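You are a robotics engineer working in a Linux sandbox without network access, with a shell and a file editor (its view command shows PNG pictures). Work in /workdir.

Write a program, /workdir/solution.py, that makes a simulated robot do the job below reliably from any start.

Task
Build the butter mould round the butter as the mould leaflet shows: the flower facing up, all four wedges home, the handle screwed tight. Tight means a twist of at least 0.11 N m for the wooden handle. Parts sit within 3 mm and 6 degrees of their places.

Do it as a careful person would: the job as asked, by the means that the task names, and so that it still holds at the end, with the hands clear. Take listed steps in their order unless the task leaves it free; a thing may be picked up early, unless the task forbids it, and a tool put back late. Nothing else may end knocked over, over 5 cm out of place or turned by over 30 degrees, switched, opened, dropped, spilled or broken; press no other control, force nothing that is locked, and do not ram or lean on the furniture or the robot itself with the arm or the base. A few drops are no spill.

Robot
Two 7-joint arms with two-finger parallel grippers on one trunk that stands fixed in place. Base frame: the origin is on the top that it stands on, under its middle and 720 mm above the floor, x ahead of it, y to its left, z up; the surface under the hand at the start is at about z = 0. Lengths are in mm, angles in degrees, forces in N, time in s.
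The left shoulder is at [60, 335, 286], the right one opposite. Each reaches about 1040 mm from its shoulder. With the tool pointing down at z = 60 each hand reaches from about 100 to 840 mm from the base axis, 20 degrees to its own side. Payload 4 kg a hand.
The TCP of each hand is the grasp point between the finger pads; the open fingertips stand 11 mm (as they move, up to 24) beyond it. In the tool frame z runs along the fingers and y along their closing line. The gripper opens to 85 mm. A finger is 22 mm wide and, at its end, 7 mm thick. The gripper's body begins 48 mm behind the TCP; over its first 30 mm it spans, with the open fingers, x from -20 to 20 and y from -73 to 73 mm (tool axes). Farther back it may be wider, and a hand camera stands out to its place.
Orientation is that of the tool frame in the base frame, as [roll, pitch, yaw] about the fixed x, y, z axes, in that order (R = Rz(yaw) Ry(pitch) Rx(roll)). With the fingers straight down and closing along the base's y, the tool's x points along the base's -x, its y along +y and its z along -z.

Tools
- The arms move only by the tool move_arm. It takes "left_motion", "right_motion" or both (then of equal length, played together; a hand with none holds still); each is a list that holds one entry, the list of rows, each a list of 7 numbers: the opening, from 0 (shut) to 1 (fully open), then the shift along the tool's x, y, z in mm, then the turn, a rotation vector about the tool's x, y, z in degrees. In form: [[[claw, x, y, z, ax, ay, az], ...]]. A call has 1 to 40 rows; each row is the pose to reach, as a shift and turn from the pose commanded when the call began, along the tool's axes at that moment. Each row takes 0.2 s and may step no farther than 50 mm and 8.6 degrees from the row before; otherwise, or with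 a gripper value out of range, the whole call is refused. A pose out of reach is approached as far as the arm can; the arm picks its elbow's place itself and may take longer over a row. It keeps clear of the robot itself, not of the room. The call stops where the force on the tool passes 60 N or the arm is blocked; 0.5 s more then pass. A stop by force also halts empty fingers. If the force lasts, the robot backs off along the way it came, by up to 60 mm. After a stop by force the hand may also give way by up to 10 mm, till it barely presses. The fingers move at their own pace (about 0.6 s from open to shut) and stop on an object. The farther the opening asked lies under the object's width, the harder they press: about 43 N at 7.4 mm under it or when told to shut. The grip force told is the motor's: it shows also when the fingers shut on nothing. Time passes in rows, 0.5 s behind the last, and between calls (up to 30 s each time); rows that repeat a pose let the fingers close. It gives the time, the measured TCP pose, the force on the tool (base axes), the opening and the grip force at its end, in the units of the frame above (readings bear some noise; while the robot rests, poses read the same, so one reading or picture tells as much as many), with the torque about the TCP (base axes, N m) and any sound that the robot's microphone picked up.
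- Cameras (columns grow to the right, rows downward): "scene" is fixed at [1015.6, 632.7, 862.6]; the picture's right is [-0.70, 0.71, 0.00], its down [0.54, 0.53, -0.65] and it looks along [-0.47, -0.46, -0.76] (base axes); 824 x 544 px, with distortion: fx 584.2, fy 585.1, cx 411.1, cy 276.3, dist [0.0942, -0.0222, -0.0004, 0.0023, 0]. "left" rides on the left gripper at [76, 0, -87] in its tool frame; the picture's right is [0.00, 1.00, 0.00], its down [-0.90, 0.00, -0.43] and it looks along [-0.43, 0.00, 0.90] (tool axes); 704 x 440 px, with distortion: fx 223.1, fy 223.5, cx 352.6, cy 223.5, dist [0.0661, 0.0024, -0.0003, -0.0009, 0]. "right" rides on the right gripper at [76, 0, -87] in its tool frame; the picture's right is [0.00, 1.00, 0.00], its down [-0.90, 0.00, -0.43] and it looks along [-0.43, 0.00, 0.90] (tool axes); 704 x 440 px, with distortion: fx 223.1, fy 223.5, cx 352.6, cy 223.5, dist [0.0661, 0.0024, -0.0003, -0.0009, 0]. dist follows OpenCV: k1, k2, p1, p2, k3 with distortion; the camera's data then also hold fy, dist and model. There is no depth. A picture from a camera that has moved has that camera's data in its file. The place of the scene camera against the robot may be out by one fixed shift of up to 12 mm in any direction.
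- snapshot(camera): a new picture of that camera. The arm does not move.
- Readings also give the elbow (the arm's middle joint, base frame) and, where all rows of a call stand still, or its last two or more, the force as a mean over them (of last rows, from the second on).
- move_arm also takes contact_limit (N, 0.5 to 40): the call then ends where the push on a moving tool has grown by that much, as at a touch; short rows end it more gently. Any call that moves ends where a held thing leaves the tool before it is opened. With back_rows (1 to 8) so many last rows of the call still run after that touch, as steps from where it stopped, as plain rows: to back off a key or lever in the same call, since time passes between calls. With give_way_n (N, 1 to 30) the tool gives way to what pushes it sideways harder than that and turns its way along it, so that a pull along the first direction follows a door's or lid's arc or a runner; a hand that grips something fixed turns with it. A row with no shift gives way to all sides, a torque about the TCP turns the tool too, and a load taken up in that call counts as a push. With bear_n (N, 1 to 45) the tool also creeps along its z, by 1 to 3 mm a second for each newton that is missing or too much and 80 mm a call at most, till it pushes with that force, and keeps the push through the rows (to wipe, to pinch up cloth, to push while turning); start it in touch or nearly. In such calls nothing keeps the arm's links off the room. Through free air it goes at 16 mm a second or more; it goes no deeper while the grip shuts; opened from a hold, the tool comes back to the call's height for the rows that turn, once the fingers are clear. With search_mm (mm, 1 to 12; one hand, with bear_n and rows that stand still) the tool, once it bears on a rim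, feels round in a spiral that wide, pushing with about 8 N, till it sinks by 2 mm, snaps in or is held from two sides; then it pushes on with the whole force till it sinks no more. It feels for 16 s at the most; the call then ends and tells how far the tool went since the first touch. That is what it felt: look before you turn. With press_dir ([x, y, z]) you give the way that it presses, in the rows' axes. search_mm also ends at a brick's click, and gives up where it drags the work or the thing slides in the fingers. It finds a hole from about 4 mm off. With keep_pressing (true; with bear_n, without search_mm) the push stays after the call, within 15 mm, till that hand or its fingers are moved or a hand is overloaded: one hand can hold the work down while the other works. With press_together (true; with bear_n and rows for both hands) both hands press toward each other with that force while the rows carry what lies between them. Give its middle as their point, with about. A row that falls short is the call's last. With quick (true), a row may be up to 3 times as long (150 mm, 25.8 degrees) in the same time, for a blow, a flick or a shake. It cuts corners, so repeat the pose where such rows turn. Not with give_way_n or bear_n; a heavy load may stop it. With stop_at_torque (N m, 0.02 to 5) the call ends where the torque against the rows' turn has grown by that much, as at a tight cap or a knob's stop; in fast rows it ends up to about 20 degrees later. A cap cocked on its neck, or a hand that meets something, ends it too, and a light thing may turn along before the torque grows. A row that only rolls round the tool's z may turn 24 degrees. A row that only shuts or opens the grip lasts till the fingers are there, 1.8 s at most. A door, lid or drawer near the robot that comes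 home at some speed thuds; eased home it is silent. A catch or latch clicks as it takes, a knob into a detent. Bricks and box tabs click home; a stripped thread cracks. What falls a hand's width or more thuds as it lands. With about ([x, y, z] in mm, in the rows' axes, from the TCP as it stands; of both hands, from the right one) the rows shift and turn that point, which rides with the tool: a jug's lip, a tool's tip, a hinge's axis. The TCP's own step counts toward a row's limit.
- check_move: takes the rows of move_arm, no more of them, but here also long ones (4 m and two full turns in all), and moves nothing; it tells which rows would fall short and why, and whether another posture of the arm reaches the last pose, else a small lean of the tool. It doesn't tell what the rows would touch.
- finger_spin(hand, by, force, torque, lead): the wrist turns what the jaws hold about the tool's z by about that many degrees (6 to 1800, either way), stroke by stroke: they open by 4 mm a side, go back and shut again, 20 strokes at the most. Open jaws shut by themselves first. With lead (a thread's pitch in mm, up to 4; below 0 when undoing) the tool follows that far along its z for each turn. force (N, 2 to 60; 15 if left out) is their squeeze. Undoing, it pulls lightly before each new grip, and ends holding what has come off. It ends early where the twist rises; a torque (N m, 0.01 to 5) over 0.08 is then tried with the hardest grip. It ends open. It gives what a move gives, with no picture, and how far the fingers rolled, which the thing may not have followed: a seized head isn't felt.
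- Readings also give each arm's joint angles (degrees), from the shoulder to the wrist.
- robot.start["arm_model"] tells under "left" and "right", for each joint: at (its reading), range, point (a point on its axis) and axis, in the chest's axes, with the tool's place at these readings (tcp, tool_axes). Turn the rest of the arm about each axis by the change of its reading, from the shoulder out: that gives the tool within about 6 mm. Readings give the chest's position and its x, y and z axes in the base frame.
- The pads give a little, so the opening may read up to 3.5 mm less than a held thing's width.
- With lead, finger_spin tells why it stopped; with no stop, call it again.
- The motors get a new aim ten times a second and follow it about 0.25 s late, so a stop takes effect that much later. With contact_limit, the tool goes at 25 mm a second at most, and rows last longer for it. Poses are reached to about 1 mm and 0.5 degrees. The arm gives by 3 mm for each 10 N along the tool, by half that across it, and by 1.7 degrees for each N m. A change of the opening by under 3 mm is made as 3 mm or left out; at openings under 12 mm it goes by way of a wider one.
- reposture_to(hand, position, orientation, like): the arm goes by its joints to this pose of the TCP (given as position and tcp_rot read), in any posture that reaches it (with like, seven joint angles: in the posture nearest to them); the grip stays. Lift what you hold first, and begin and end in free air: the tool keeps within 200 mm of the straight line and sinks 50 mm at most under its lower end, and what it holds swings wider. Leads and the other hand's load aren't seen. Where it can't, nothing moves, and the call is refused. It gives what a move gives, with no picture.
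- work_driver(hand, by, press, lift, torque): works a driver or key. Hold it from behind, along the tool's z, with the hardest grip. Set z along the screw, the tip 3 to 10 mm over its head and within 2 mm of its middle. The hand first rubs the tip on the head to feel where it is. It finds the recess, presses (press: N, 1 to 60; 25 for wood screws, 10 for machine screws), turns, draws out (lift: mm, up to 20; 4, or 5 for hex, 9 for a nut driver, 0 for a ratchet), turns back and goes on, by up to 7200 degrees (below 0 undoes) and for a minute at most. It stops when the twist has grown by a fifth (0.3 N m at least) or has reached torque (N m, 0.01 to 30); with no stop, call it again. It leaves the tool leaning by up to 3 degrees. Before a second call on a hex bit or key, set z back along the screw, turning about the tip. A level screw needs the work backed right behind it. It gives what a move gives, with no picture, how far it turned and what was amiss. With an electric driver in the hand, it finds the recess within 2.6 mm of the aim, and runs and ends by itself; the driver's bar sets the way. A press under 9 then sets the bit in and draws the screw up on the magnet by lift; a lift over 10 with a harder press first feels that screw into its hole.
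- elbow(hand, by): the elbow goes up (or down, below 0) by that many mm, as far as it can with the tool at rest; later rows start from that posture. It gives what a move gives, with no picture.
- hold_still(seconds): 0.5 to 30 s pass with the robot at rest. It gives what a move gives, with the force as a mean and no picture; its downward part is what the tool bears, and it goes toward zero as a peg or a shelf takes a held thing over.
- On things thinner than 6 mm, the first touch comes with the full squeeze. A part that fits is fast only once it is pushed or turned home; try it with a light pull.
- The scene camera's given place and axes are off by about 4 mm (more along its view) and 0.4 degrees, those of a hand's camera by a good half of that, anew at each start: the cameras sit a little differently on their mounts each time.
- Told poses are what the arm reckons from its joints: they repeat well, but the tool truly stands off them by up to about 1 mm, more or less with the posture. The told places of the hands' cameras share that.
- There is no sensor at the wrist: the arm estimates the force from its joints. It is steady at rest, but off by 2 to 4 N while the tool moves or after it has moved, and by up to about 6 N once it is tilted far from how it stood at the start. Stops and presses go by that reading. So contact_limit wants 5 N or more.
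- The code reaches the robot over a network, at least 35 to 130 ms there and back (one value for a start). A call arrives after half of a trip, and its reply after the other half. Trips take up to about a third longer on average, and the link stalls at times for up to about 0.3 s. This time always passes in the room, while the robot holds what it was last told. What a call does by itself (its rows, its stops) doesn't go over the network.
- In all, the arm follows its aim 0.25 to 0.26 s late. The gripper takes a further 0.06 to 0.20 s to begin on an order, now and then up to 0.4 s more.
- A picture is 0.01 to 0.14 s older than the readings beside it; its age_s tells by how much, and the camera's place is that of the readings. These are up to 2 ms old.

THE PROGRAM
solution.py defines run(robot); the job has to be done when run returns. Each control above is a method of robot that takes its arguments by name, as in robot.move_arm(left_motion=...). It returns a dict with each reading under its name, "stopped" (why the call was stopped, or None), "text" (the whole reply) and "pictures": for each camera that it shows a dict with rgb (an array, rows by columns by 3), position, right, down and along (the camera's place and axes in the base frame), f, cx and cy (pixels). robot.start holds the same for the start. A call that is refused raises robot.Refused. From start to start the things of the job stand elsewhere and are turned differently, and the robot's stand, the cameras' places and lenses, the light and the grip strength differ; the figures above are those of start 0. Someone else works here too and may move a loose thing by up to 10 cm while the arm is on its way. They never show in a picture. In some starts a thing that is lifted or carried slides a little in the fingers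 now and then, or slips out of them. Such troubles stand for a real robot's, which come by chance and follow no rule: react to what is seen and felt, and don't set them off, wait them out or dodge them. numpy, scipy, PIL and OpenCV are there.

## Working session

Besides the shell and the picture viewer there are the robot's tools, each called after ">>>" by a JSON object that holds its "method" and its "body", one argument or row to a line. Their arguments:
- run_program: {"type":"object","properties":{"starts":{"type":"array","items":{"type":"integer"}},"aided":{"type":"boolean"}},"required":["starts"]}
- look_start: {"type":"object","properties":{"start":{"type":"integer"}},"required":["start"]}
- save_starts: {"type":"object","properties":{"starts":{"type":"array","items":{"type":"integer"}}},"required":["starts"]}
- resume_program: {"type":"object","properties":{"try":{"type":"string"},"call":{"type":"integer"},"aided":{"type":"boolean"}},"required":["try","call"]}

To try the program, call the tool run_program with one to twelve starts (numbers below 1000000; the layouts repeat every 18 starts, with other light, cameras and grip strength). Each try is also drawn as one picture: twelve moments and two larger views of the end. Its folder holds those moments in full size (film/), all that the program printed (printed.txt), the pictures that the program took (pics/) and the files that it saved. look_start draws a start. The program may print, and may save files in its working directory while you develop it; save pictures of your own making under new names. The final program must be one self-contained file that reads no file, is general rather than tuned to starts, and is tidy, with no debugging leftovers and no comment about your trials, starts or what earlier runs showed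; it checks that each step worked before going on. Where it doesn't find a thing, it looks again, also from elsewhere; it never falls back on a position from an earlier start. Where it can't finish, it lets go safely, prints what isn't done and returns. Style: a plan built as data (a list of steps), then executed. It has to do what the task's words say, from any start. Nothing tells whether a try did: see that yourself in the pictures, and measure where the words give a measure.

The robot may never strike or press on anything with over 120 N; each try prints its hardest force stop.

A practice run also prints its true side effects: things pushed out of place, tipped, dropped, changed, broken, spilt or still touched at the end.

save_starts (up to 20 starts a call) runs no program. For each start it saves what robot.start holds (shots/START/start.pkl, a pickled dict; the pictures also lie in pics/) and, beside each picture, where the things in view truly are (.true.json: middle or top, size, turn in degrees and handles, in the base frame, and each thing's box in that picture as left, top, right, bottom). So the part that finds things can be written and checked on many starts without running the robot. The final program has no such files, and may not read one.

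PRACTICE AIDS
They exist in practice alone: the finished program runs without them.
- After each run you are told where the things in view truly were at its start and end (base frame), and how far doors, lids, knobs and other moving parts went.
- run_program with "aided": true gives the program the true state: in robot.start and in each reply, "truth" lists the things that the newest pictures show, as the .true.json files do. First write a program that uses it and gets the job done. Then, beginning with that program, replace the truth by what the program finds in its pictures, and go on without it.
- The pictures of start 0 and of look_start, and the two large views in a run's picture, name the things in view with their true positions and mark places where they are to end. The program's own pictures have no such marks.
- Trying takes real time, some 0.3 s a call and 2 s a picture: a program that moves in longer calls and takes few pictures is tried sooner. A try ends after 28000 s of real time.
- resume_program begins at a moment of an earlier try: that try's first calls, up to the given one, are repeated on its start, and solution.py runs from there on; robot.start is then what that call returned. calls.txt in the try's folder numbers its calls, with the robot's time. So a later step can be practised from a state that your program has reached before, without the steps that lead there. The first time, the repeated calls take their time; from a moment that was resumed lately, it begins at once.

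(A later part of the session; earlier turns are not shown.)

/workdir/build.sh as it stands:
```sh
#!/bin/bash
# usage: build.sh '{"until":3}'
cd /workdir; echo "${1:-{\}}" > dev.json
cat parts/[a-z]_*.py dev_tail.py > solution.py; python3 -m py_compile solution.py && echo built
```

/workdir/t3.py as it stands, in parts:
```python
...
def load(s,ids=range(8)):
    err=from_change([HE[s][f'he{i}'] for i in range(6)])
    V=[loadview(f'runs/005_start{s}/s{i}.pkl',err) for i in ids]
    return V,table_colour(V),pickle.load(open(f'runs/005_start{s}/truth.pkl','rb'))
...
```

```bash
cd /workdir && cat parts/d_bench.py parts/e_grips.py
```

```text
# ---------------------------------------------------------------- what stands where

WORK_AREA = ((200, 760), (-260, 760))
HANDY_SPOT = (490, 530)

# How far a thing may be off a pose found for it, along and about upright axes.
FLAT = (4, 4, 0.001, 0.001, 0.001, 4)
STANDING = (4, 4, 0.5, 0.1, 0.1, 4)
LEANING = (4, 4, 3, 6, 6, 6)
SHOVE = (13, 13, 0, 0, 0, 12)

# Postures as roll, pitch and yaw; the yaw lays the axis of the next quarter turn toward upright along x.
UPRIGHT, ON_END, ON_FACE, ON_EDGE = (0, 0, 0), (0, -90, 90), (90, 0, 0), (90, 0, 90)
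LYING = (0, 86, 90)
TILTS = [tilt for tilt in itertools.product((-26, -13, 0, 13, 26), repeat=2) if any(tilt)]


@dataclass
class Habit:
    """What is known of a kind of thing before looking."""
    number: int = 1
    levels: tuple = (0,)                        # heights at which it is laid out
    fallen: dict = field(default_factory=dict)  # other postures, with their quarter turns from upright
    posture: tuple = UPRIGHT                    # as it is laid out
    sure: float = 0.48                          # the share of its edges that must be met
    spread: tuple = STANDING
    scan: tuple = (6, 6, 0, 0, 0, 8)             # how far a first guess may be off
    turns: tuple = (0,)
    yaws: float = 90

    @property
    def postures(self):
        return {UPRIGHT: 0, **self.fallen}


HABITS = {
    "base": Habit(spread=FLAT),
    "end": Habit(2, (10,), {ON_FACE: 1, (180, 0, 0): 2}),
    "side": Habit(2, (10,), {ON_END: 1, ON_EDGE: 2}),
    "butter": Habit(1, (10,), {ON_END: 1, ON_EDGE: 2}),
    "plate": Habit(1, (0, 10), {ON_END: 1, ON_EDGE: 2, (180, 0, 90): 2}, spread=LEANING),
    "lid": Habit(1, (10,), {ON_END: 1, ON_FACE: 1, (130, 0, 0): 2, (180, 31, 90): 2}),
    "wedge": Habit(4, (12,), {ON_END: 1, ON_FACE: 1}, sure=0.3, scan=(5, 5, 0, 0, 0, 30)),
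    "handle": Habit(1, (0, 10), {LYING: 1}, LYING, sure=0.45, spread=LEANING, turns=(0, 180)),
    "board": Habit(sure=0.35, spread=FLAT),
    "rack": Habit(sure=0.35, spread=FLAT, turns=(0, 180)),
    "leaflet": Habit(sure=0.3, spread=FLAT, scan=(3, 40, 0, 0, 0, 1), yaws=30),
}
LOADS = {"board": ("end", "side"), "rack": ("butter",)}
NESTING = [{"wedge", "rack"}, {"wedge", "end"}, {"end", "base"}, {"side", "end"}, {"handle", "lid"}]
LOCKED_BY = {"end": "side", "plate": "butter", "butter": "side", "side": "wedge", "lid": "handle"}


@dataclass(eq=False)
class Thing:
    kind: str
    pose: np.ndarray
    seated: object = None       # the step that has fitted it

    @property
    def shape(self):
        return SHAPES[self.kind]

    @property
    def habit(self):
        return HABITS[self.kind]

    @property
    def middle(self):
        return carry(self.pose, self.shape.middle)

    @property
    def posture(self):
        def folded(up):
            return np.r_[abs(up[:2]), up[2]]
        return min(self.habit.postures, key=lambda turn: norm(folded(frame(0, 0, 0, *turn)[2, :3]) - folded(self.pose[2, :3])))

    def move_to(self, pose):
        """Takes this pose; that of the round handle is rolled about its axis so that its y lies level."""
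        if self.kind == "handle":
            axis = pose[:3, 2]
            level = unit(np.cross(UP, axis) if abs(axis[2]) < 0.9 else np.cross(axis, [1, 0, 0]))
            pose = pose.copy()
            pose[:3, :2] = np.c_[np.cross(level, axis), level]
        self.pose = pose


def around(point, reach):
    return [(c - reach, c + reach) for c in point[:2]]


def nearest_views(views, point):
    return sorted(views, key=lambda view: norm(view.camera[:3, 3] - point))[:4]


def gap(shape, pose, other, place):
    """About how far two shapes are apart; below 0 they overlap."""
    there = inv(place) @ pose
    rough = other.distance(carry(there, shape.middle[None]))[0] - shape.radius
    if rough > 40:
        return rough
    return min(other.distance(carry(there, shape.points)).min(),
               shape.distance(carry(inv(there), other.points)).min())


def levelled(shape, pose):
    """The tilt of a pose, and the pose turned about the shape's middle until one of its axes stands upright."""
    axis = pose[:3, abs(pose[2, :3]).argmax()]
    axis = axis * np.sign(axis[2])
    tilt, middle = angle_between(axis, UP), carry(pose, shape.middle)
    return tilt, from_change(np.r_[middle, tilt * unit(np.cross(axis, UP))]) @ frame(*-middle) @ pose


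class Bench:
    """The things on the table, as far as they have been seen."""

    def __init__(self):
        self.things, self.table_colour = [], None
        self.lost = [Thing(kind, frame()) for kind, habit in HABITS.items() for _ in range(habit.number)]

    def of_kind(self, *kinds):
        return [thing for thing in self.things if thing.kind in kinds]

    def solids(self, *left_out):
        return [(thing.shape, thing.pose) for thing in self.things if thing not in left_out]

    def clearance(self, shape, pose, *left_out):
        return min([gap(shape, pose, *solid) for solid in self.solids(*left_out)], default=np.inf)

    def ground(self, places, *left_out):
        """The height of the highest surface at each of these places."""
        starts, heights = np.c_[places[:, :2], np.full(len(places), 300.0)], np.zeros(len(places))
        for shape, pose in self.solids(*left_out):
            share = shape.entry(carry(inv(pose), starts), np.tile(-300 * pose[2, :3], (len(starts), 1)))
            heights = np.maximum(heights, 300 * (1 - share))
        return heights

    def place(self, thing, pose):
        """Notes where a thing is; the fitted parts go with the base."""
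        if thing.kind == "base":
            for part in self.things:
                if part.seated:
                    part.pose = pose @ inv(thing.pose) @ part.pose
        thing.move_to(pose)
        if thing in self.lost:
            self.lost.remove(thing)
            self.things.append(thing)

    def lose(self, thing):
        if thing in self.things:
            self.things.remove(thing)
            self.lost.append(thing)
            thing.seated = None

    def is_locked(self, thing):
        """Whether a fitted part is hidden or held in its place by a later one."""
        return thing.seated and any(other.seated for other in self.of_kind(LOCKED_BY.get(thing.kind)))

    def refit(self, thing, views, scan=None):
        """The best fit of a thing to these views, from where it is thought to be; a wrong colour lowers its quality."""
        shape, others, spread = thing.shape, self.solids(thing), thing.habit.spread
        if levelled(shape, thing.pose)[0] < 0.5 and spread != LEANING or spread == FLAT:
            found = fit(shape, thing.pose, spread, views, others, scan=scan)
        else:
            found = fit(shape, thing.pose, LEANING, views, others, scan=scan)
            tilt, level = levelled(shape, found.pose)
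            if tilt < 3.5 and thing.posture != LYING:
                flat = fit(shape, level, STANDING, views, others)
                found = flat if flat.quality > found.quality - 0.04 else found
        found.quality *= min(1, 0.5 + 2 * colour_match(shape, found.pose, views, self.table_colour))
        return found

    def guesses(self, chart, kind, rests, hints=(), scans=()):
        """The likeliest fits of a thing that rests in one of these ways, or lies near one of the hints."""
        shape, habit = SHAPES[kind], HABITS[kind]
        yaws = np.arange(-habit.yaws, habit.yaws, min(12, np.degrees(2 * chart.cell / shape.radius)))
        sectors = list(itertools.product(rests, np.array_split(yaws, 4 if kind == "wedge" else 1)))
        peaks = [peak for sector in sectors for peak in chart.candidates(*sector, max(5, 80 // len(sectors)))]
        screened = []
        for pose in [*hints, *(pose for _, pose in sorted(peaks, key=lambda peak: -peak[0])[:200])]:
            views = nearest_views(chart.views, carry(pose, shape.middle))
            for limits in (habit.scan, *scans):
                pivot = upright_pivot(shape, pose)
                merit, moved = sweep(shape, pose, pivot, limits, views, ())
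                pose = moved @ inv(pivot) @ pose
            screened.append((merit, Thing(kind, pose), views))
        best = sorted(screened[len(hints):], key=lambda entry: -entry[0])[:8 + 5 * habit.number + len(rests) // 8]
        return [(kind, self.refit(thing, views)) for _, thing, views in screened[:len(hints)] + best]

    def has_room_for(self, thing):
        for other in self.things:
            if {thing.kind, other.kind} not in NESTING and (
                    gap(thing.shape, thing.pose, other.shape, other.pose) < -3
                    or other.kind == thing.kind and norm(other.middle - thing.middle) < 9):
                return False
        return carry(thing.pose, thing.shape.corners)[:, 2].min() > -4

    def admit(self, guesses, bar=0.0):
        """Takes good guesses for lost things, those that explain the most edges first."""
        for kind, found in sorted(guesses, key=lambda guess: -guess[1].count * (guess[1].quality - HABITS[guess[0]].sure)):
            thing = next((thing for thing in self.lost if thing.kind == kind), None)
            if thing and found.quality > thing.habit.sure + bar and self.has_room_for(Thing(kind, found.pose)):
                self.place(thing, found.pose)
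                trace("found", thing, found)

    def lost_kinds(self):
        return list(dict.fromkeys(thing.kind for thing in self.lost))

    def take_stock(self, views):
        """Searches for all that is missing as it is laid out: everywhere, and then round what stands on each board."""
        def search(kinds, area):
            guesses = []
            for kind in (kind for kind in self.lost_kinds() if kind in kinds):
                shape, habit = SHAPES[kind], HABITS[kind]
                rests = [frame(z=level, yaw=turn) @ resting(shape, *habit.posture) for level in habit.levels for turn in habit.turns]
                guesses += self.guesses(Map(shape, views, area, self.table_colour), kind, rests)
            self.admit(guesses)

        parts = HABITS.keys() - LOADS.keys()
        search(parts, WORK_AREA)
        for board, load in LOADS.items():
            for kinds, reach in ((parts, 130), ([board], 38)):
                if places := [thing.middle for thing in self.of_kind(*load)]:
                    search(kinds, around((np.min(places, 0) + np.max(places, 0)) / 2, reach))

    def hunt(self, views, area, hints, tilts=TILTS):
        """Searches an area for the lost things in every posture: lying level at first, and then leaning on something."""
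        grid = np.array(list(itertools.product(*(np.arange(low, high, 5.0) for low, high in area))))
        heights, cells = np.unique((self.ground(grid, *self.of_kind("leaflet")) / 5).round() * 5, return_counts=True)
        levels, guesses = {0, 10, *heights[cells > 25]}, []
        charts = {kind: Map(SHAPES[kind], views, area, self.table_colour) for kind in self.lost_kinds()}
        for leans, bar in (([(0, 0)], 0.17), (tilts, 0.0)):
            for kind in self.lost_kinds():
                shape, habit = SHAPES[kind], HABITS[kind]
                if habit.fallen and leans:
                    rests = [frame(z=level, yaw=turn) @ resting(shape, *posture, frame(0, 0, 0, *lean))
                             for posture in habit.postures for turn in ((0, 180) if posture[1] or posture[0] % 180 else (0,))
                             for level in levels for lean in leans]
                    guesses += self.guesses(charts[kind], kind, rests, hints.get(kind, ()), ((0, 0, 7, 7, 7, 0), (3, 3, 0, 0, 0, 3)))
                elif bar:
                    guesses += self.guesses(charts[kind], kind, [frame(yaw=turn) @ resting(shape) for turn in habit.turns])
            self.admit(guesses, bar)

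    def review(self, views, area):
        """Checks the things in an area against new views; returns whether any of them has gone."""
        gone = False
        for thing in list(self.things):
            if all(low < c < high for c, (low, high) in zip(thing.middle, area)) and not self.is_locked(thing):
                found = self.refit(thing, nearest_views(views, thing.middle), SHOVE)
                trace("review", thing, found)
                if found.quality > thing.habit.sure:
                    if norm(carry(found.pose, thing.shape.middle) - thing.middle) > 2.5:
                        thing.seated = None
                    self.place(thing, found.pose)
                elif found.quality < 0.7 * thing.habit.sure and found.count > 25:
                    self.lose(thing)
                    gone = True
        return gone

    def free_holes(self, wedge, rest):
        """A wedge stands only in a hole of the rail."""
        for rack, hole, yaw in itertools.product(self.of_kind("rack"), RAIL_HOLES[::-1], range(0, 360, 30)):
            place = carry(rack.pose, np.array([*hole, 12]))
            pose = frame(*place, yaw=yaw) @ rest
            if self.clearance(wedge.shape, pose, wedge, rack) > 15:
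                yield pose

    def free_places(self, thing, rest):
        """Poses in which a thing could rest this way on a level surface with room round it, the handiest first."""
        if thing.kind == "wedge" and rest[2, 2] > 0.9:
            yield from self.free_holes(thing, rest)
            return
        places = itertools.product(range(380, 661, 35), range(-100, 701, 35))
        places = sorted(places, key=lambda place: 0.5 * norm(place - thing.middle[:2]) + norm(np.subtract(place, HANDY_SPOT)))
        for room, place, yaw in itertools.product((33, 12), places, (0, 180, 90, 270)):
            pose = frame(*place, yaw=yaw + bearing(place - SHOULDER[:2])) @ rest
            footing = np.vstack([carry(pose, thing.shape.corners), pose[:3, 3]])
            under = self.ground(footing + 6 * unit(footing - footing.mean(0)), thing)
            if under.max() < min(13, under.min() + 2) and self.clearance(thing.shape, raised(pose, under[0] + room + 2), thing) > room:
                yield raised(pose, under[0])


# ---------------------------------------------------------------- choosing a grip

@dataclass
class Grip:
    """The fingertips' pose on a part, the part's width there, and how much wider the fingers come."""
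    tips: np.ndarray
    width: float
    room: float = 14

    @property
    def tool(self):
        return self.tips @ frame(z=-fingertip(self.width))

    @property
    def opening(self):
        return min(self.width + self.room, FULL_OPENING)


# The grips by which upright parts are fitted, and how far they may be shifted along the part.
USUAL_GRIPS = {
    "end": (Grip(downward(0, 0, 39), 16, 26), ()),
    "side": (Grip(downward(0, 0, 35), 16, 26), (20, -20)),
    "plate": (Grip(downward(0, 0, 3), 54, 22), (12, -12, 22, -22)),
    "butter": (Grip(downward(0, 0, 8), 52, 22), ()),
    "wedge": (Grip(downward(0, 0, 52), 16, 16), ()),
    "lid": (Grip(downward(0, 0, 16), 26, 24), ()),
    "handle": (Grip(downward(0, 0, 22), 35.5, 24), ()),
}
SIDE_TOP_GRIP = Grip(downward(0, 0, 56.5), 16)


def across(axes, z, half_x, half_y, half_z):
    """Pairs of a block's faces, each as a pose with its y through them, and the block's half sizes in that pose."""
    pairs = {"x": (frame(z=z, yaw=90), (half_y, half_x, half_z)), "y": (frame(z=z), (half_x, half_y, half_z)),
             "z": (frame(z=z, roll=90), (half_x, half_z, half_y))}
    return [pairs[axis] for axis in axes]


# The faces by which a part can be held when it lies otherwise.
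FACES = {
    "end": across("xyz", 35.5, 28, 8, 35.5),
    "side": across("yz", 32.5, 88, 8, 32.5),
    "plate": across("yz", 8, 50.8, 26.8, 8),
    "butter": across("yz", 19, 49.7, 26, 19),
    "wedge": across("xy", 50, 4.7, 7.7, 19.7) + across("z", 35, 4.7, 7.7, 35),
    "lid": across("yz", 7.3, 50.8, 26.9, 7.3) + [(frame(z=21.5, yaw=yaw), (3, 13, 6)) for yaw in (0, 90)],
    "handle": [(frame(z=34, yaw=yaw), (3, 17.75, 4.5)) for yaw in (0, 12, -12, 24, -24, 36, -36)] + across("z", 26, 6, 6, 26),
}
PAD = box(np.arange(-9.75, 10, 1.5), (0,), np.arange(-1, -29, -1.5))     # points of a pad, 2.25 square mm each


def usual_grips(kind):
    """The usual grip and variants of it for tight places, each with its cost."""
    grip, shifts = USUAL_GRIPS[kind]
    for room, back, shift, flip in itertools.product((grip.room, 9), (0, 3, 6), (0, *shifts), (0, 180)):
        yield back + abs(shift) / 8 + 2 * (room < grip.room), Grip(grip.tips @ frame(x=shift, z=-back, yaw=flip), grip.width, room)


@functools.cache
def other_grips(kind, *ups):
    """Grips, each with its cost, that keep the gripper off the ground with these directions of the part pointing up."""
    shape, ups, grips = SHAPES[kind], unit(np.array(ups)), []
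    for (faces, half), angle, flip in itertools.product(FACES[kind], range(0, 360, 4), (0, 180)):
        width, axes = 2 * half[1], (faces @ frame(pitch=angle) @ frame(yaw=flip))[:3, :3]
        if (ups @ axes[:, 2]).max() > -0.54 or (ups @ axes[:, 0]).min() < -0.66:
            continue
        tips = carry(faces, box(*(np.linspace(-h - 10, h + 10, 9) if k != 1 else (0,) for k, h in enumerate(half))))
        gripper = (gripper_shape(round(width)).corners - UP * fingertip(width)) @ axes.T
        for up in ups:
            lack = (shape.corners @ up).min() + 1.5 - (gripper @ up).min() - tips @ up
            tips = tips + np.outer(lack.clip(0) / (axes[:, 2] @ up), axes[:, 2])
        for tip in tips[np.unique((tips / 3).round(), axis=0, return_index=True)[1]]:
            touching = (abs(carry(inv(faces), tip + PAD @ axes.T)[:, ::2]) < half[::2]).all(1)
            if touching.sum() >= 19:
                centre, pose = PAD[touching].mean(0), frame(*tip)
                pose[:3, :3] = axes
                lever = norm(carry(inv(pose), shape.middle)[::2] - centre[::2])
                cost = ((lever + 25) / np.sqrt(touching.sum()) + norm(centre + UP * 10) / 10
                        + (angle_between(-axes[:, 2], ups[-1]) / 30) ** 2 + 3 * (width > 68))
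                grips += [(cost, Grip(pose, width, 20)), (cost + 1, Grip(pose, width, 8))]
    return grips


class GripPlanner:
    """Finds how a thing can be picked up without touching others, and where it has to be put down first."""

    def __init__(self, bench, thing, seat):
        self.bench, self.thing, self.seats = bench, thing, (seat, seat @ HALF_TURN)
        self.free_places = functools.cache(lambda posture, turn: list(itertools.islice(
            bench.free_places(thing, resting(thing.shape, *posture) @ frame(yaw=turn)), 120)))

    def is_clear(self, grip, pose, margin, along=(0, 20, 50)):
        """Whether the gripper can come to the thing at this pose, and shut."""
        thing = self.thing
        for back, opening in ((0, grip.width), *((back, grip.opening) for back in along)):
            gripper, tool = gripper_shape(round(opening)), pose @ grip.tool @ frame(z=-back)
            _, ys, zs = carry(tool, gripper.corners).T
            if (zs.min() < min(margin, 0.5) or ys.min() < -300 or ys.max() > 820
                    or opening > grip.width and gap(gripper, tool, thing.shape, pose) < 1
                    or self.bench.clearance(gripper, tool, thing) < margin):
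                return False
        return True

    def possible(self, options, pose, margin):
        """Those of the grips that can take the thing at this pose, the best first."""
        costs = sorted(((cost + strain(pose @ grip.tool), grip) for cost, grip in options), key=lambda entry: entry[0])
        return (grip for cost, grip in costs[:2500] if cost < np.inf and self.is_clear(grip, pose, margin))

    def carry_to(self, places, pose, margin):
        """A grip that takes the thing from its pose to one of the places, which differ only in spot and heading."""
        options = other_grips(self.thing.kind, *(tuple(p[2, :3].round(2)) for p in (pose, places[0]))) if places else ()
        for grip in itertools.islice(self.possible(options, pose, margin), 60):
            costs = [strain(place @ grip.tool) + rank / 30 for rank, place in enumerate(places)]
            for rank in np.argsort(costs):
                if costs[rank] < np.inf and self.is_clear(grip, places[rank], 1.2, (0, 30)):
                    return grip, places[rank], False

    def advance(self, pose, margin):
        """A way to take the thing from this pose to its seat, or a quarter turn nearer to upright."""
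        turns, now = self.thing.habit.postures, Thing(self.thing.kind, pose).posture
        if pose[2, 2] > 0.9:
            for grip in self.possible(usual_grips(self.thing.kind), pose, margin):
                return grip, min(self.seats, key=lambda seat: strain(seat @ grip.tool)), True
        for posture, turn in itertools.product(turns, (0, 180)):
            if turns[posture] < turns[now] and (found := self.carry_to(self.free_places(posture, turn), pose, margin)):
                return found

    def make_room(self, pose, margin):
        """A way to put the thing, lying as it does, where it can be taken further."""
        places = max((self.free_places(self.thing.posture, turn) for turn in (0, 180)),
                     key=lambda places: places[0][2, :3] @ pose[2, :3] if places else -1)
        return self.carry_to(list(itertools.islice((place for place in places if self.advance(place, 1.4)), 5)), pose, margin)

    def plan(self):
        """The grip, the pose that the thing is to get, and whether that is its seat."""
        for margin, way in itertools.product((1.4, 0.3, -1.5), (self.advance, self.make_room)):
            if found := way(self.thing.pose, margin):
                trace("grip", self.thing, margin, self.thing.pose @ found[0].tool, found[0].opening, found[1], found[1] @ found[0].tool)
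                return found
        raise Setback(f"the {self.thing.kind} cannot be gripped where it lies", self.thing)
```

```bash
cd /workdir && cat parts/b_vision.py dev_tail.py lg.py
```

```text
# ---------------------------------------------------------------- pictures

def edge_field(image, blur):
    """Each pixel's edge direction as cos and sin of its double angle, faint edges counting less."""
    smooth = cv2.GaussianBlur(np.log(image + 25), (0, 0), 0.7)
    gx, gy = (cv2.Sobel(smooth, -1, i, 1 - i, scale=1 / 8) for i in (1, 0))
    xx, yy, xy = (cv2.GaussianBlur((a * b).sum(2), (0, 0), blur) for a, b in ((gx, gx), (gy, gy), (gx, gy)))
    return np.dstack([xx - yy, 2 * xy]) / (xx + yy + 0.04 ** 2)[..., None]


def hues(rgb):
    """Redness, yellowness and brightness, the first two made fairly proof against shade."""
    red, green, blue = np.moveaxis(np.log(rgb + 1), -1, 0)
    return np.stack([red - green + 0.15 * green, green - blue + 0.15 * green, green], -1)


def told_camera(picture):
    pose = frame(*picture["position"])
    axes = np.array([picture[name] for name in ("right", "down", "along")]).T
    pose[:3, :3] = Rotation.from_matrix(axes).as_matrix()
    return pose


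class View:
    """A picture of the hand camera, with the places of camera and tool."""

    def __init__(self, picture, tool, camera, gripper):
        self.picture, self.tool, self.camera, self.gripper = picture, tool, camera, gripper
        self.image = cv2.GaussianBlur(picture["rgb"].astype(np.float32), (0, 0), 0.6)
        self.field = edge_field(self.image, 1.3)
        self.free = self.free_of_gripper()

    def free_of_gripper(self):
        rows, columns = self.image.shape[:2]
        p = self.picture
        grid = np.dstack(np.meshgrid(np.arange(1.5, columns, 4), np.arange(1.5, rows, 4)))
        lens = np.array([[p["f"], 0, p["cx"]], [0, p["fy"], p["cy"]], [0, 0, 1]])
        flat = cv2.undistortPoints(grid.reshape(-1, 1, 2), lens, np.array(p["dist"], float)).reshape(-1, 2)
        eye = inv(self.tool) @ self.camera
        ways = np.c_[flat, np.ones(len(flat))] @ eye[:3, :3].T * 200
        free = np.isinf(self.gripper.entry(eye[:3, 3] + ways * 0.1, ways, 2.5)).reshape(grid.shape[:2])
        return cv2.resize(free.astype(np.float32), (columns, rows))

    def pixels(self, points):
        """Where points show; those far outside the picture get a place outside it."""
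        p = self.picture
        local = (points - self.camera[:3, 3]) @ self.camera[:3, :3]
        x, y = np.moveaxis(local[..., :2] / np.maximum(local[..., 2:], 1e-3), -1, 0).clip(-2.5, 2.5)
        k1, k2, p1, p2, k3 = p["dist"]
        r = np.minimum(x * x + y * y, 4)
        scale = 1 + r * (k1 + r * (k2 + r * k3))
        return np.stack([p["f"] * (x * scale + 2 * p1 * x * y + p2 * (r + 2 * x * x)) + p["cx"],
                         p["fy"] * (y * scale + 2 * p2 * x * y + p1 * (r + 2 * y * y)) + p["cy"]], -1)

    def read(self, layer, pixels, mode=cv2.INTER_LINEAR):
        grid = pixels.reshape(len(pixels), -1, 2).astype(np.float32)
        return cv2.remap(layer, grid, None, mode).reshape(pixels.shape[:-1] + layer.shape[2:])

    def visible(self, shape, pose, others):
        """The stretches of a shape's edges that this picture can show."""
        eye = self.camera[:3, 3]
        chosen = shape.outline(carry(inv(pose), eye))
        points = carry(pose, shape.points[chosen])
        pixels = self.pixels(points)
        inside = ((pixels > 8) & (pixels < np.array(self.image.shape[1::-1]) - 8)).all(1)
        chosen, points = chosen[inside], points[inside]
        for other, place, margin in [(self.gripper, self.tool, 0.6), *((*o, -0.3) for o in others)]:
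            local = carry(inv(place), points)
            clear = np.isinf(other.entry(local, (carry(inv(place), eye) - local) * 0.85, margin))
            chosen, points = chosen[clear], points[clear]
        return chosen

    def strips(self, shape, pose, chosen):
        """The middles, lengthwise vectors and normals of these stretches in the picture."""
        middle, half = shape.points[chosen], shape.spans[chosen] * 0.4
        start, end = (self.pixels(carry(pose, middle + s * half)) for s in (-1, 1))
        return (start + end) / 2, end - start, unit((end - start)[:, ::-1] * [-1, 1])

    def match(self, shape, pose, others, reach):
        """For each visible stretch: its point, its normal, and the offset and strength of the edge near it."""
        chosen = self.visible(shape, pose, others)
        middle, along, normal = self.strips(shape, pose, chosen)
        apart = middle[:, None] - middle
        across, beside = abs((apart * normal).sum(2)), abs((apart * unit(along)).sum(2))
        twins = (abs(normal @ normal.T) > 0.95) & (across > 0.4) & (across < 2) & (beside < norm(along, axis=1) * 0.7)
        keep = (norm(along, axis=1) > 1) & ~twins.any(0)
        if not keep.any():
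            return np.zeros((0, 3)), np.zeros((0, 2)), np.zeros(0), np.zeros(0)
        chosen, middle, along, normal = chosen[keep], middle[keep], along[keep], normal[keep]
        offsets = np.arange(-reach - 1, reach + 1.01, 0.25)
        grid = (middle[:, None, None] + along[:, None, None] * np.linspace(-0.5, 0.5, 5)[:, None, None]
                + normal[:, None, None] * offsets[:, None])
        profile = self.read(self.image, grid, cv2.INTER_CUBIC).mean(1)
        slope, offsets = norm(profile[:, 4:] - profile[:, :-4], axis=2), offsets[2:-2]
        peaks = (slope[:, 1:-1] >= slope[:, 2:]) & (slope[:, 1:-1] > slope[:, :-2])
        merit = peaks * np.sqrt(slope[:, 1:-1]) * np.exp(-0.5 * (offsets[1:-1] / reach) ** 2)
        rows, best = np.arange(len(chosen)), merit.argmax(1) + 1
        before, peak, after = (slope[rows, best + k] for k in (-1, 0, 1))
        offset = offsets[best] + (0.125 * (before - after) / np.minimum(before - 2 * peak + after, -1e-6)).clip(-0.25, 0.25)
        contrast = peak / (profile[rows, best + 2].mean(1) + 25)
        strength = np.clip((contrast - 0.02) / 0.08, 0, 1) * peaks.any(1)
        return shape.points[chosen], normal, offset, strength

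    def leverage(self, points, normals, pose):
        """How far the points move along their normals in the picture as a pose shifts and turns."""
        rate = np.stack([((self.pixels(points + 0.05 * axis) - self.pixels(points - 0.05 * axis)) * normals).sum(1)
                         for axis in pose[:3, :3].T], 1) / 0.1
        return np.c_[rate, np.radians(np.cross(carry(inv(pose), points), rate))]


# ---------------------------------------------------------------- fitting a shape to pictures

@dataclass
class Fit:
    """A pose, and the share of the shape's edges that were met: in all views, and in the last one."""
    pose: np.ndarray
    quality: float
    latest: float
    count: int


def robust_step(leverage, offset, strength, reach, gone, spread):
    """The change that best explains the offsets, given what has changed already and what may."""
    change = np.zeros(len(spread))
    for _ in range(4):
        weight = strength / (1 + ((offset - leverage @ change) / max(0.4, reach / 4)) ** 2) / 0.6 ** 2
        change = np.linalg.solve(leverage.T @ (leverage * weight[:, None]) + np.diag(spread ** -2.0),
                                 leverage.T @ (weight * offset) - gone / spread ** 2)
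    return change


def upright_pivot(shape, pose):
    """Upright axes through the shape's middle."""
    lying = abs(pose[2, 0]) < 0.7
    return frame(*carry(pose, shape.middle), yaw=bearing(pose[:, 0] if lying else pose[:, 2]))


def sweep(shape, pose, pivot, limits, views, others):
    """The merit and pivot that lay the shape's edges best on the pictures', within limits of shift and turn."""
    steps = [1.5] * 3 + [min(3.0, np.degrees(2 / shape.radius))] * 3
    axes = [np.linspace(-limit, limit, 2 * min(int(np.ceil(limit / step)), 10) + 1) for limit, step in zip(limits, steps)]
    changes = np.array(list(itertools.product(*axes)))
    pivots = pivot @ from_change(changes)
    poses, merit, count = pivots @ inv(pivot) @ pose, np.zeros(len(changes)), 10
    for view in views:
        chosen = view.visible(shape, pose, others)
        chosen = chosen[::len(chosen) // 90 + 1]
        if len(chosen):
            x, y = view.strips(shape, pose, chosen)[2].T
            points = shape.points[chosen] @ poses[:, :3, :3].transpose(0, 2, 1) + poses[:, None, :3, 3]
            found = view.read(view.field, view.pixels(points))
            merit += found[..., 0] @ (x * x - y * y) + found[..., 1] @ (2 * x * y)
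            count += len(chosen)
    merit = merit / count - 0.02 * ((changes / np.maximum(limits, 1e-6)) ** 2).sum(1)
    return merit.max(), pivots[merit.argmax()]


def fit(shape, pose, spread, views, others=(), pivot=None, scan=None):
    """Refines a pose.

    spread is how far it may be off, along and about the pivot's axes (upright, through the
    shape's middle, if none is given); scan holds the limits of a coarse search made first.
    """
    start = upright_pivot(shape, pose) if pivot is None else pivot
    place, spread = inv(start) @ pose, np.array(spread, float)
    pivot = start if scan is None else sweep(shape, pose, start, scan, views, others)[1]
    for reach in (3.5, 2.5, 1.8, 1.5, 1.5):
        found = []
        for view in views:
            points, normals, offset, strength = view.match(shape, pivot @ place, others, reach)
            found.append((view.leverage(carry(pivot @ place, points), normals, pivot), offset, strength))
        leverage, offset, strength = map(np.concatenate, zip(*found))
        change = robust_step(leverage, offset, strength, reach, change_between(start, pivot), spread)
        pivot = pivot @ from_change(change)
    hits = strength * np.exp(-0.5 * ((offset - leverage @ change) / 0.7) ** 2)
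    latest = hits[len(hits) - len(found[-1][1]):]
    return Fit(pivot @ place, hits.sum() / (len(hits) + 5), latest.sum() / (len(latest) + 5), len(hits))


def calibrate(pose, views):
    """Fits the base and the camera's seat on the hand together; returns the fit and the seat's error."""
    shape, start = SHAPES["base"], pose
    spread, error = np.array([9, 9, 0.001, 0.02, 0.02, 3, 2.5, 2.5, 4, 0.3, 0.3, 0.3]), np.eye(4)
    for reach in (7, 5, 3, 2, 1.5, 1.5, 1.5):
        found = []
        for view in views:
            view.camera = told_camera(view.picture) @ error
            points, normals, offset, strength = view.match(shape, pose, (), reach)
            points = carry(pose, points)
            found.append((np.c_[view.leverage(points, normals, pose), -view.leverage(points, normals, view.camera)],
                          offset, strength))
        leverage, offset, strength = map(np.concatenate, zip(*found))
        gone = np.r_[change_between(start, pose), change_between(np.eye(4), error)]
        change = robust_step(leverage, offset, strength, reach, gone, spread)
        pose, error = pose @ from_change(change[:6]), error @ from_change(change[6:])
    return fit(shape, pose, spread[:6], views), error


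# ---------------------------------------------------------------- searching the table

def resting(shape, roll=0.0, pitch=0.0, yaw=0.0, lean=np.eye(4)):
    """The shape turned this way, with its middle over the origin and its lowest point at z = 0."""
    pose = lean @ frame(roll=roll, pitch=pitch, yaw=yaw) @ frame(*-shape.middle)
    return raised(pose, -carry(pose, shape.corners)[:, 2].min())


def top_points(shape, pose):
    """Points of a shape's upper surface, and points just outside it as seen from above."""
    corners = carry(pose, shape.corners)
    low, high = corners.min(0), corners.max(0)
    step = max(2.0, np.sqrt(np.prod((high - low)[:2]) / 60))
    grid = np.dstack(np.meshgrid(*(np.arange(a - 3 * step, b + 3 * step, step) for a, b in zip(low[:2], high[:2]))))
    starts = np.c_[grid.reshape(-1, 2), np.full(grid.size // 2, high[2] + 1)]
    depth = high[2] - low[2] + 2
    local, ways = carry(inv(pose), starts), np.tile(-pose[2, :3] * depth, (len(starts), 1))
    share = shape.entry(local, ways)
    inner = np.isfinite(shape.entry(local, ways, -1.5))
    outer = np.isinf(shape.entry(local, ways, 3)) & np.isfinite(shape.entry(local, ways, 3 + step))
    top = starts[inner] - UP * depth * share[inner, None]
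    return top, np.c_[starts[outer, :2], np.full(outer.sum(), top[:, 2].mean())]


def likeness(colours, colour):
    return np.exp(-0.5 * (((colours - colour[0]) / colour[1]) ** 2).sum(-1)).astype(np.float32)


class Map:
    """Pictures laid onto level planes over a stretch of the table, to search them for one shape."""

    def __init__(self, shape, views, area, table_colour):
        self.shape, self.views, self.table_colour = shape, views, table_colour
        self.cell = 1.5 if shape.radius < 45 else 2.0 if shape.radius < 120 else 3.0
        self.border = int((1.4 * shape.radius + 12) / self.cell)
        self.xs, self.ys = (np.arange(low, high, self.cell) for low, high in area)
        wide = [np.arange(-self.border, len(a) + self.border) * self.cell + a[0] for a in (self.xs, self.ys)]
        self.grid, self.levels = np.dstack(np.meshgrid(*wide)), {}

    def level(self, z):
        """Edge directions (two layers) and likeness to the shape's colour on the plane at height z."""
        z = 5 * round(z / 5)
        if z not in self.levels:
            points = np.dstack([self.grid, np.full(self.grid.shape[:2], z)])
            total, weights = 0, 0.15
            for view in self.views:
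                pixels, ways = view.pixels(points), view.camera[:3, 3] - points
                weight = cv2.erode(view.read(view.free, pixels), np.ones((5, 5)))
                weight *= (unit(ways)[..., 2].clip(0) ** 5).astype(np.float32)
                flat = view.read(view.image, pixels)
                colour = likeness(hues(flat) - self.table_colour, self.shape.colour)
                total = total + np.dstack([edge_field(flat, 0.9), colour]) * weight[..., None]
                weights = weights + weight
            layers = total / weights[..., None]
            layers[..., :2] -= cv2.GaussianBlur(layers[..., :2], (0, 0), 5)
            self.levels[z] = cv2.split(layers)
        return self.levels[z]

    def candidates(self, pose, yaws, count):
        """The likeliest (merit, pose) of the shape resting as in pose, at any place and these yaws."""
        shape = self.shape
        chosen = shape.outline(carry(inv(pose), UP * 5000))
        spans = unit(shape.spans[chosen] @ pose[:3, :3].T)
        level = np.flatnonzero(abs(spans[:, 2]) < 0.65)
        level = level[np.linspace(0, len(level) - 1, min(len(level), 70)).astype(int)]
        edges, headings = carry(pose, shape.points[chosen[level]]), bearing(spans[level].T)
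        inner, outer = top_points(shape, pose)
        best, best_yaw = np.full((len(self.ys), len(self.xs)), -9, np.float32), np.zeros((len(self.ys), len(self.xs)))
        for yaw in yaws:
            merit, double = np.zeros_like(best), np.radians(2 * (headings + yaw))
            for points, layer, weights in ((edges, 0, -np.cos(double)), (edges, 1, -np.sin(double)),
                                           (inner, 2, np.full(len(inner), 0.35)), (outer, 2, np.full(len(outer), -0.25))):
                cells = np.round(carry(frame(yaw=yaw), points)[:, :2] / self.cell).astype(int) + self.border
                for (i, j), z, weight in zip(cells, points[:, 2], weights / len(points)):
                    part = self.level(z)[layer][j:j + len(self.ys), i:i + len(self.xs)]
                    cv2.scaleAdd(part, weight, merit, merit)
            best_yaw[merit > best] = yaw
            best = np.maximum(best, merit)
        rows, columns = np.nonzero(best == cv2.dilate(best, np.ones((7, 7))))
        return [(best[j, i], frame(self.xs[i], self.ys[j], yaw=best_yaw[j, i]) @ pose)
                for j, i in sorted(zip(rows, columns), key=lambda cell: -best[cell])[:count]]


def colour_match(shape, pose, views, table_colour):
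    """How much the top of a shape at this pose has the colour that it should have."""
    points, total, count = top_points(shape, pose)[0], 0, 1e-3
    for view in views:
        pixels = view.pixels(points)
        weight = view.read(view.free, pixels) * unit(view.camera[:3, 3] - points)[:, 2].clip(0) ** 4
        total += weight @ likeness(hues(view.read(view.image, pixels)) - table_colour, shape.colour)
        count += weight.sum()
    return total / count


# ================================================================ development harness
import warnings; warnings.simplefilter("ignore")
exec(open('/workdir/vistools.py').read())
import os, traceback, json
DEV = json.load(open('/workdir/dev.json'))
LOG = open('log.txt', 'w', buffering=1)
RES = open('residuals.txt', 'w', buffering=1)
STATE = dict(n=0, truth=[], k=0, t=0, worker=None)

def fmt(a):
    if isinstance(a, np.ndarray): return str(desc(a) if a.shape == (4, 4) else a)
    if isinstance(a, Thing): return f"{a.kind}{desc(a.pose)}" + (f" terr={terr(a.kind, a.pose, STATE['truth']):.1f}" if STATE['truth'] else '')
    if isinstance(a, Fit): return f"q={a.quality:.2f} l={100*a.latest:.0f} n={a.count} {desc(a.pose)}"
    if isinstance(a, float): return f"{a:.2f}"
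    return str(a)

def trace(tag, *args):
    views = next((a for a in args if isinstance(a, list)), None)
    extra = ''
    if views:
        thing = next(a for a in args if isinstance(a, Thing)); found = next(a for a in args if isinstance(a, Fit))
        STATE['k'] += 1; os.makedirs('fits', exist_ok=True)
        w = STATE['worker']
        pickle.dump(dict(tag=tag, kind=thing.kind, prior=thing.pose, pose=found.pose, views=[v.tag for v in views],
                         cameras=[v.camera for v in views], others=[(t.kind, t.pose) for t in w.bench.things if t is not thing]),
                    open(f"fits/{STATE['k']:03d}.pkl", 'wb'))
        extra = f" fit#{STATE['k']}"
    print(f"  {tag}:", *(fmt(a) for a in args if not isinstance(a, list)), extra, file=LOG)

class Recorder:
    def __init__(s, robot): s.r = robot; s.start = robot.start; s.Refused = robot.Refused; STATE['truth'] = robot.start.get('truth') or []
    def __getattr__(s, name):
        def call(**k):
            STATE['n'] += 1
            r = getattr(s.r, name)(**k)
            if r.get('truth'):
                STATE['truth'] = r['truth']
            opts = {a: b for a, b in k.items() if not a.endswith('motion')}
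            if 'left_position' in r:
                rows = k.get('left_motion', [[]])[0]
                now = frame(*r['left_position'], *r['left_tcp_rot'])
                if rows and 'pose' in STATE: print(STATE['n'], int(bool(r['stopped'])), norm(rows[-1][1:4]), *(now - STATE['pose'] @ from_change(rows[-1][1:]))[:3, 3].round(2), file=RES)
                STATE['pose'] = now
                print(f"#{STATE['n']} t={r['t']} {name[:4]} {len(rows)} {opts or ''} p={r['left_position']} r={r['left_tcp_rot']} F={r['left_ft_force']} w={r['left_gripper_width']} g={r['left_grasp_force']} j7={r['left_joint angles'][6]},{wrist_angle(now):.0f},sag={286 + raised_elbow(now)[0][2] - r['left_elbow'][2]:.0f},j={np.round(r['left_joint angles'][:6]).astype(int).tolist()}".replace(', ', ' '),
                      r['stopped'] or '', *(l for l in r['text'].split('\n') if not l.startswith(('left_', 'right_', 'chest', 't:', 'left joints', 'right joints', 'truth')) and l.strip() and l.strip() != r['stopped']), file=LOG)
            return r
        return call

_look = Hand.look
def look(self):
    v = _look(self); v.tag = STATE['n']; os.makedirs('views', exist_ok=True)
    pic = dict(v.picture); pic['rgb'] = cv2.imencode('.png', pic['rgb'][..., ::-1], [cv2.IMWRITE_PNG_COMPRESSION, 1])[1]
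    pickle.dump(dict(pic=pic, tool=v.tool, camera=v.camera, width=self.width, truth=STATE['truth']), open(f"views/{v.tag:03d}.pkl", 'wb'))
    print(f"#{v.tag} look", file=LOG)
    return v
Hand.look = look

def pack(t): return dict(t.__dict__, seated=next((i for i, st in enumerate(PLAN) if st is t.seated), None))
def unpack(t): return Thing(**dict(t, seated=None if t['seated'] is None else PLAN[t['seated']]))
def dump_state(w, name, **more):
    pickle.dump(dict(things=[pack(t) for t in w.bench.things], lost=[pack(t) for t in w.bench.lost], colour=w.bench.table_colour, err=w.hand.camera_error,
                     opening=w.hand.opening, aim=w.hand.aim, n=STATE['n'], surveys=w.surveys, setbacks=w.setbacks, **more), open(f'{name}.pkl', 'wb'))

class Enough(BaseException): pass

_init, _perform, _recover, _ready, _line_up, _run, _hunt = Worker.__init__, Worker.perform, Worker.recover, Hand.make_ready, Worker.line_up, run, Bench.hunt
def init(w, robot, plan):
    _init(w, robot, plan); STATE['worker'] = w
    if DEV.get('resume'):
        d = pickle.load(open(DEV['resume'], 'rb')); STATE['n'] = d['n']
        w.bench.things = [unpack(t) for t in d['things']]; w.bench.lost = [unpack(t) for t in d['lost']]; w.bench.table_colour = d['colour']
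        w.hand.camera_error, w.hand.opening, w.hand.aim, w.surveys, w.setbacks = d['err'], d['opening'], d['aim'], d['surveys'], d['setbacks']
        allthings = w.bench.things + w.bench.lost
        w.base, = [t for t in allthings if t.kind == 'base']
        if 'doubt' in d:
            w.held = None if d['held'] is None else allthings[d['held']]; w.grip, w.taken_from = d['grip'], d['taken']
            STATE['pending'] = Setback('resumed', None if d['doubt'] is None else allthings[d['doubt']])
def ready(h):
    if not DEV.get('resume'): _ready(h)
def perform(w, step):
    if STATE.get('pending'): raise STATE.pop('pending')
    index = PLAN.index(step)
    if STATE['n'] > 2: w.hand.send(np.zeros((1, 6))); dump_state(w, f"state{STATE['n']}")
    print(f"=== step {index} {step.name} (resume at call {STATE['n']}) cpu {time.process_time():.0f}", file=LOG)
    if index >= DEV.get('until', 99): raise Enough
    _perform(w, step)
def recover(w, setback):
    a = w.bench.things + w.bench.lost
    w.hand.send(np.zeros((1, 6)))
    dump_state(w, f"state{STATE['n']}", held=a.index(w.held) if w.held else None, doubt=a.index(setback.thing) if setback.thing else None, grip=w.grip, taken=w.taken_from)
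    print(f"  SETBACK {setback} (resume at call {STATE['n']}) cpu {time.process_time():.0f}", file=LOG)
    if w.setbacks > DEV.get('patience', 99): raise Enough
    _recover(w, setback)
def hunt(b, views, area, hints, *a):
    os.makedirs('hunts', exist_ok=True); t0 = time.process_time()
    pickle.dump(dict(views=[v.tag for v in views], cameras=[v.camera for v in views], area=area, hints=hints, things=[pack(t) for t in b.things], lost=[pack(t) for t in b.lost], colour=b.table_colour, args=a), open(f"hunts/{STATE['n']}.pkl", 'wb'))
    _hunt(b, views, area, hints, *a)
    print(f"  hunted#{STATE['n']} {time.process_time() - t0:.0f}s, lost:", b.lost_kinds(), file=LOG)
def line_up(w, step, far, near):
    index = PLAN.index(step)
    if index in DEV.get('drops', ()) and index not in STATE.setdefault('dropped', set()):
        STATE['dropped'].add(index); rng = np.random.default_rng(int(abs(w.hand.pose[0, 3]) * 1000) + DEV.get('seed', 0))
        move = w.hand.move
        def dropping(*legs, **o):
            poses = []
            for goal, stride in legs: poses += between(poses[-1] if poses else w.hand.aim, goal, stride)
            k = max(2, int(len(poses) * rng.uniform(*DEV.get('share', (0.15, 0.9))))); poses = poses[:k][:38]
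            rows = [[w.hand.opening / 85, *map(float, change_between(w.hand.aim, p))] for p in poses]
            rows.append(list(rows[-1])); o = min(1, (w.hand.width + 14) / 85)
            for r in rows[-3:]: r[0] = o
            w.hand.note(w.hand.robot.move_arm(left_motion=[rows])); w.hand.set_opening(0)
            return True
        w.hand.move = dropping
        try: w.travel(w.seat_of(step) @ far @ inv(w.grip))
        finally: del w.hand.move
    return _line_up(w, step, far, near)
Worker.__init__, Worker.perform, Worker.recover, Hand.make_ready, Worker.line_up, Bench.hunt = init, perform, recover, ready, line_up, hunt

def run(robot):
    robot = Recorder(robot); t0 = time.process_time()
    try:
        try: _run(robot)
        except Enough: pass
        if DEV.get('extra'): exec(open(DEV['extra']).read(), dict(globals(), w=STATE['worker'], robot=robot))
    except Exception:
        traceback.print_exc(file=LOG); print(traceback.format_exc()[-300:])
    print('cpu', round(time.process_time() - t0), 'calls', STATE['n'])
import sys,re
# compact view of a log: lg.py dir from_step to_step [-q]
d=sys.argv[1]; a=int(sys.argv[2]) if len(sys.argv)>2 else -1; b=int(sys.argv[3]) if len(sys.argv)>3 and sys.argv[3][0]!='-' else a
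quiet='-q' in sys.argv
cur=-1
for l in open(f'/workdir/runs/{d}/log.txt'):
    l=l.rstrip()
    m=re.match(r'=== step (\d+)',l)
    if m: cur=int(m.group(1))
    if not a<=cur<=b or l.endswith(' look') or ' hold 0' in l: continue
    l=re.sub(r'stopped in row (\d+) \(left hand\): the force on the tool changed by as much as was asked.*',r'TOUCH@\1',l)
    l=l.replace("'contact_limit'",'cl').replace(', ',' ')
    l=l if "-j" in sys.argv else re.sub(r" j7=\S+j=\[.*?\]","",l); l=re.sub(r' t=\S+','',l); l=re.sub(r'\s+',' ',l).replace('[ ','[').replace(' ]',']')
    if l.startswith('#'):
        plain=re.search(r'g=\S+ ?$',l)
        if quiet and plain and ('{' not in l or 'cl: 8' in l): continue
        l=re.sub(r' r=\[.*?\]','',l)
    else:
        l=re.sub(r'(\w+)\[[^\]]*\]( terr=\S+)? q=',r'\1\2 q=',l)
        l=re.sub(r'(\.\d)\d',r'\1',l) if 'q=' not in l else re.sub(r'(?<!q=0)(\.\d)\d',r'\1',l)
    print(l[:330])
```

```bash
cd /workdir && sed -i '/trace("spun"/c\            trace("spun", hand.stopped, hand.pose)' parts/f_work.py && ./build.sh '{"patience":4}' && ls runs | tail -3 && ls shots | head -30 && python3 - <<'E'
import json
d=json.load(open('shots/0/pics/000_scene.true.json')) if __import__('os').path.exists('shots/0/pics/000_scene.true.json') else None
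print(str(d)[:1800])
E
```

```text
built
015_start1
016_start1
017_start1
0
1
10
11
12
13
14
15
16
17
2
3
4
5
6
7
8
9
{'time_s': 0.0, 'things': [{'name': 'mould end', 'centre': [483.0, -60.0, 46.0], 'size': [16.0, 134.0, 71.0], 'yaw': 164.0, 'tilt': 0, 'foot_top_z': [10.0, 81.0], 'box': [342, 198, 378, 247]}, {'name': 'mould side', 'centre': [598.0, -92.0, 43.0], 'size': [176.0, 16.0, 65.0], 'yaw': 74.0, 'tilt': 0, 'foot_top_z': [10.0, 75.0], 'box': [282, 205, 329, 287]}, {'name': 'mould end', 'centre': [425.0, -43.0, 46.0], 'size': [16.0, 134.0, 71.0], 'yaw': 164.0, 'tilt': 0, 'foot_top_z': [10.0, 81.0], 'box': [368, 190, 404, 237]}, {'name': 'mould side', 'centre': [541.0, -76.0, 43.0], 'size': [176.0, 16.0, 65.0], 'yaw': 74.0, 'tilt': 0, 'foot_top_z': [10.0, 75.0], 'box': [309, 196, 356, 275]}, {'name': 'locking wedge', 'centre': [609.0, 394.0, 47.0], 'size': [16.0, 10.0, 70.0], 'yaw': 92.0, 'tilt': 0, 'foot_top_z': [12.0, 82.0], 'box': [488, 387, 501, 409]}, {'name': 'locking wedge', 'centre': [607.0, 440.0, 47.0], 'size': [16.0, 10.0, 70.0], 'yaw': 92.0, 'tilt': 0, 'foot_top_z': [12.0, 82.0], 'box': [512, 405, 527, 428]}, {'name': 'locking wedge', 'centre': [605.0, 486.0, 47.0], 'size': [16.0, 10.0, 70.0], 'yaw': 92.0, 'tilt': 0, 'foot_top_z': [12.0, 82.0], 'box': [537, 425, 554, 448]}, {'name': 'locking wedge', 'centre': [604.0, 532.0, 47.0], 'size': [16.0, 10.0, 70.0], 'yaw': 92.0, 'tilt': 0, 'foot_top_z': [12.0, 82.0], 'box': [564, 446, 582, 469]}, {'name': 'flower plate', 'centre': [365.0, 507.0, 16.0], 'size': [102.0, 54.0, 16.0], 'yaw': -97.0, 'tilt': 13, 'foot_top_z': [0.0, 32.0], 'box': [601, 335, 675, 393]}, {'name': 'cold butter block', 'centre': [509.0, 459.0, 29.0], 'size': [100.0, 52.0, 38.0], 'yaw': -178.0, 'tilt': 0, 'foot_top_z': [10.0, 48.0], 'box':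 [532, 362, 597, 431]}, {'name': 'mould lid', 'centre': [506.0, 544.0, 32.0], 'size': [102.0, 54.0, 43.0], 'yaw': -17
```

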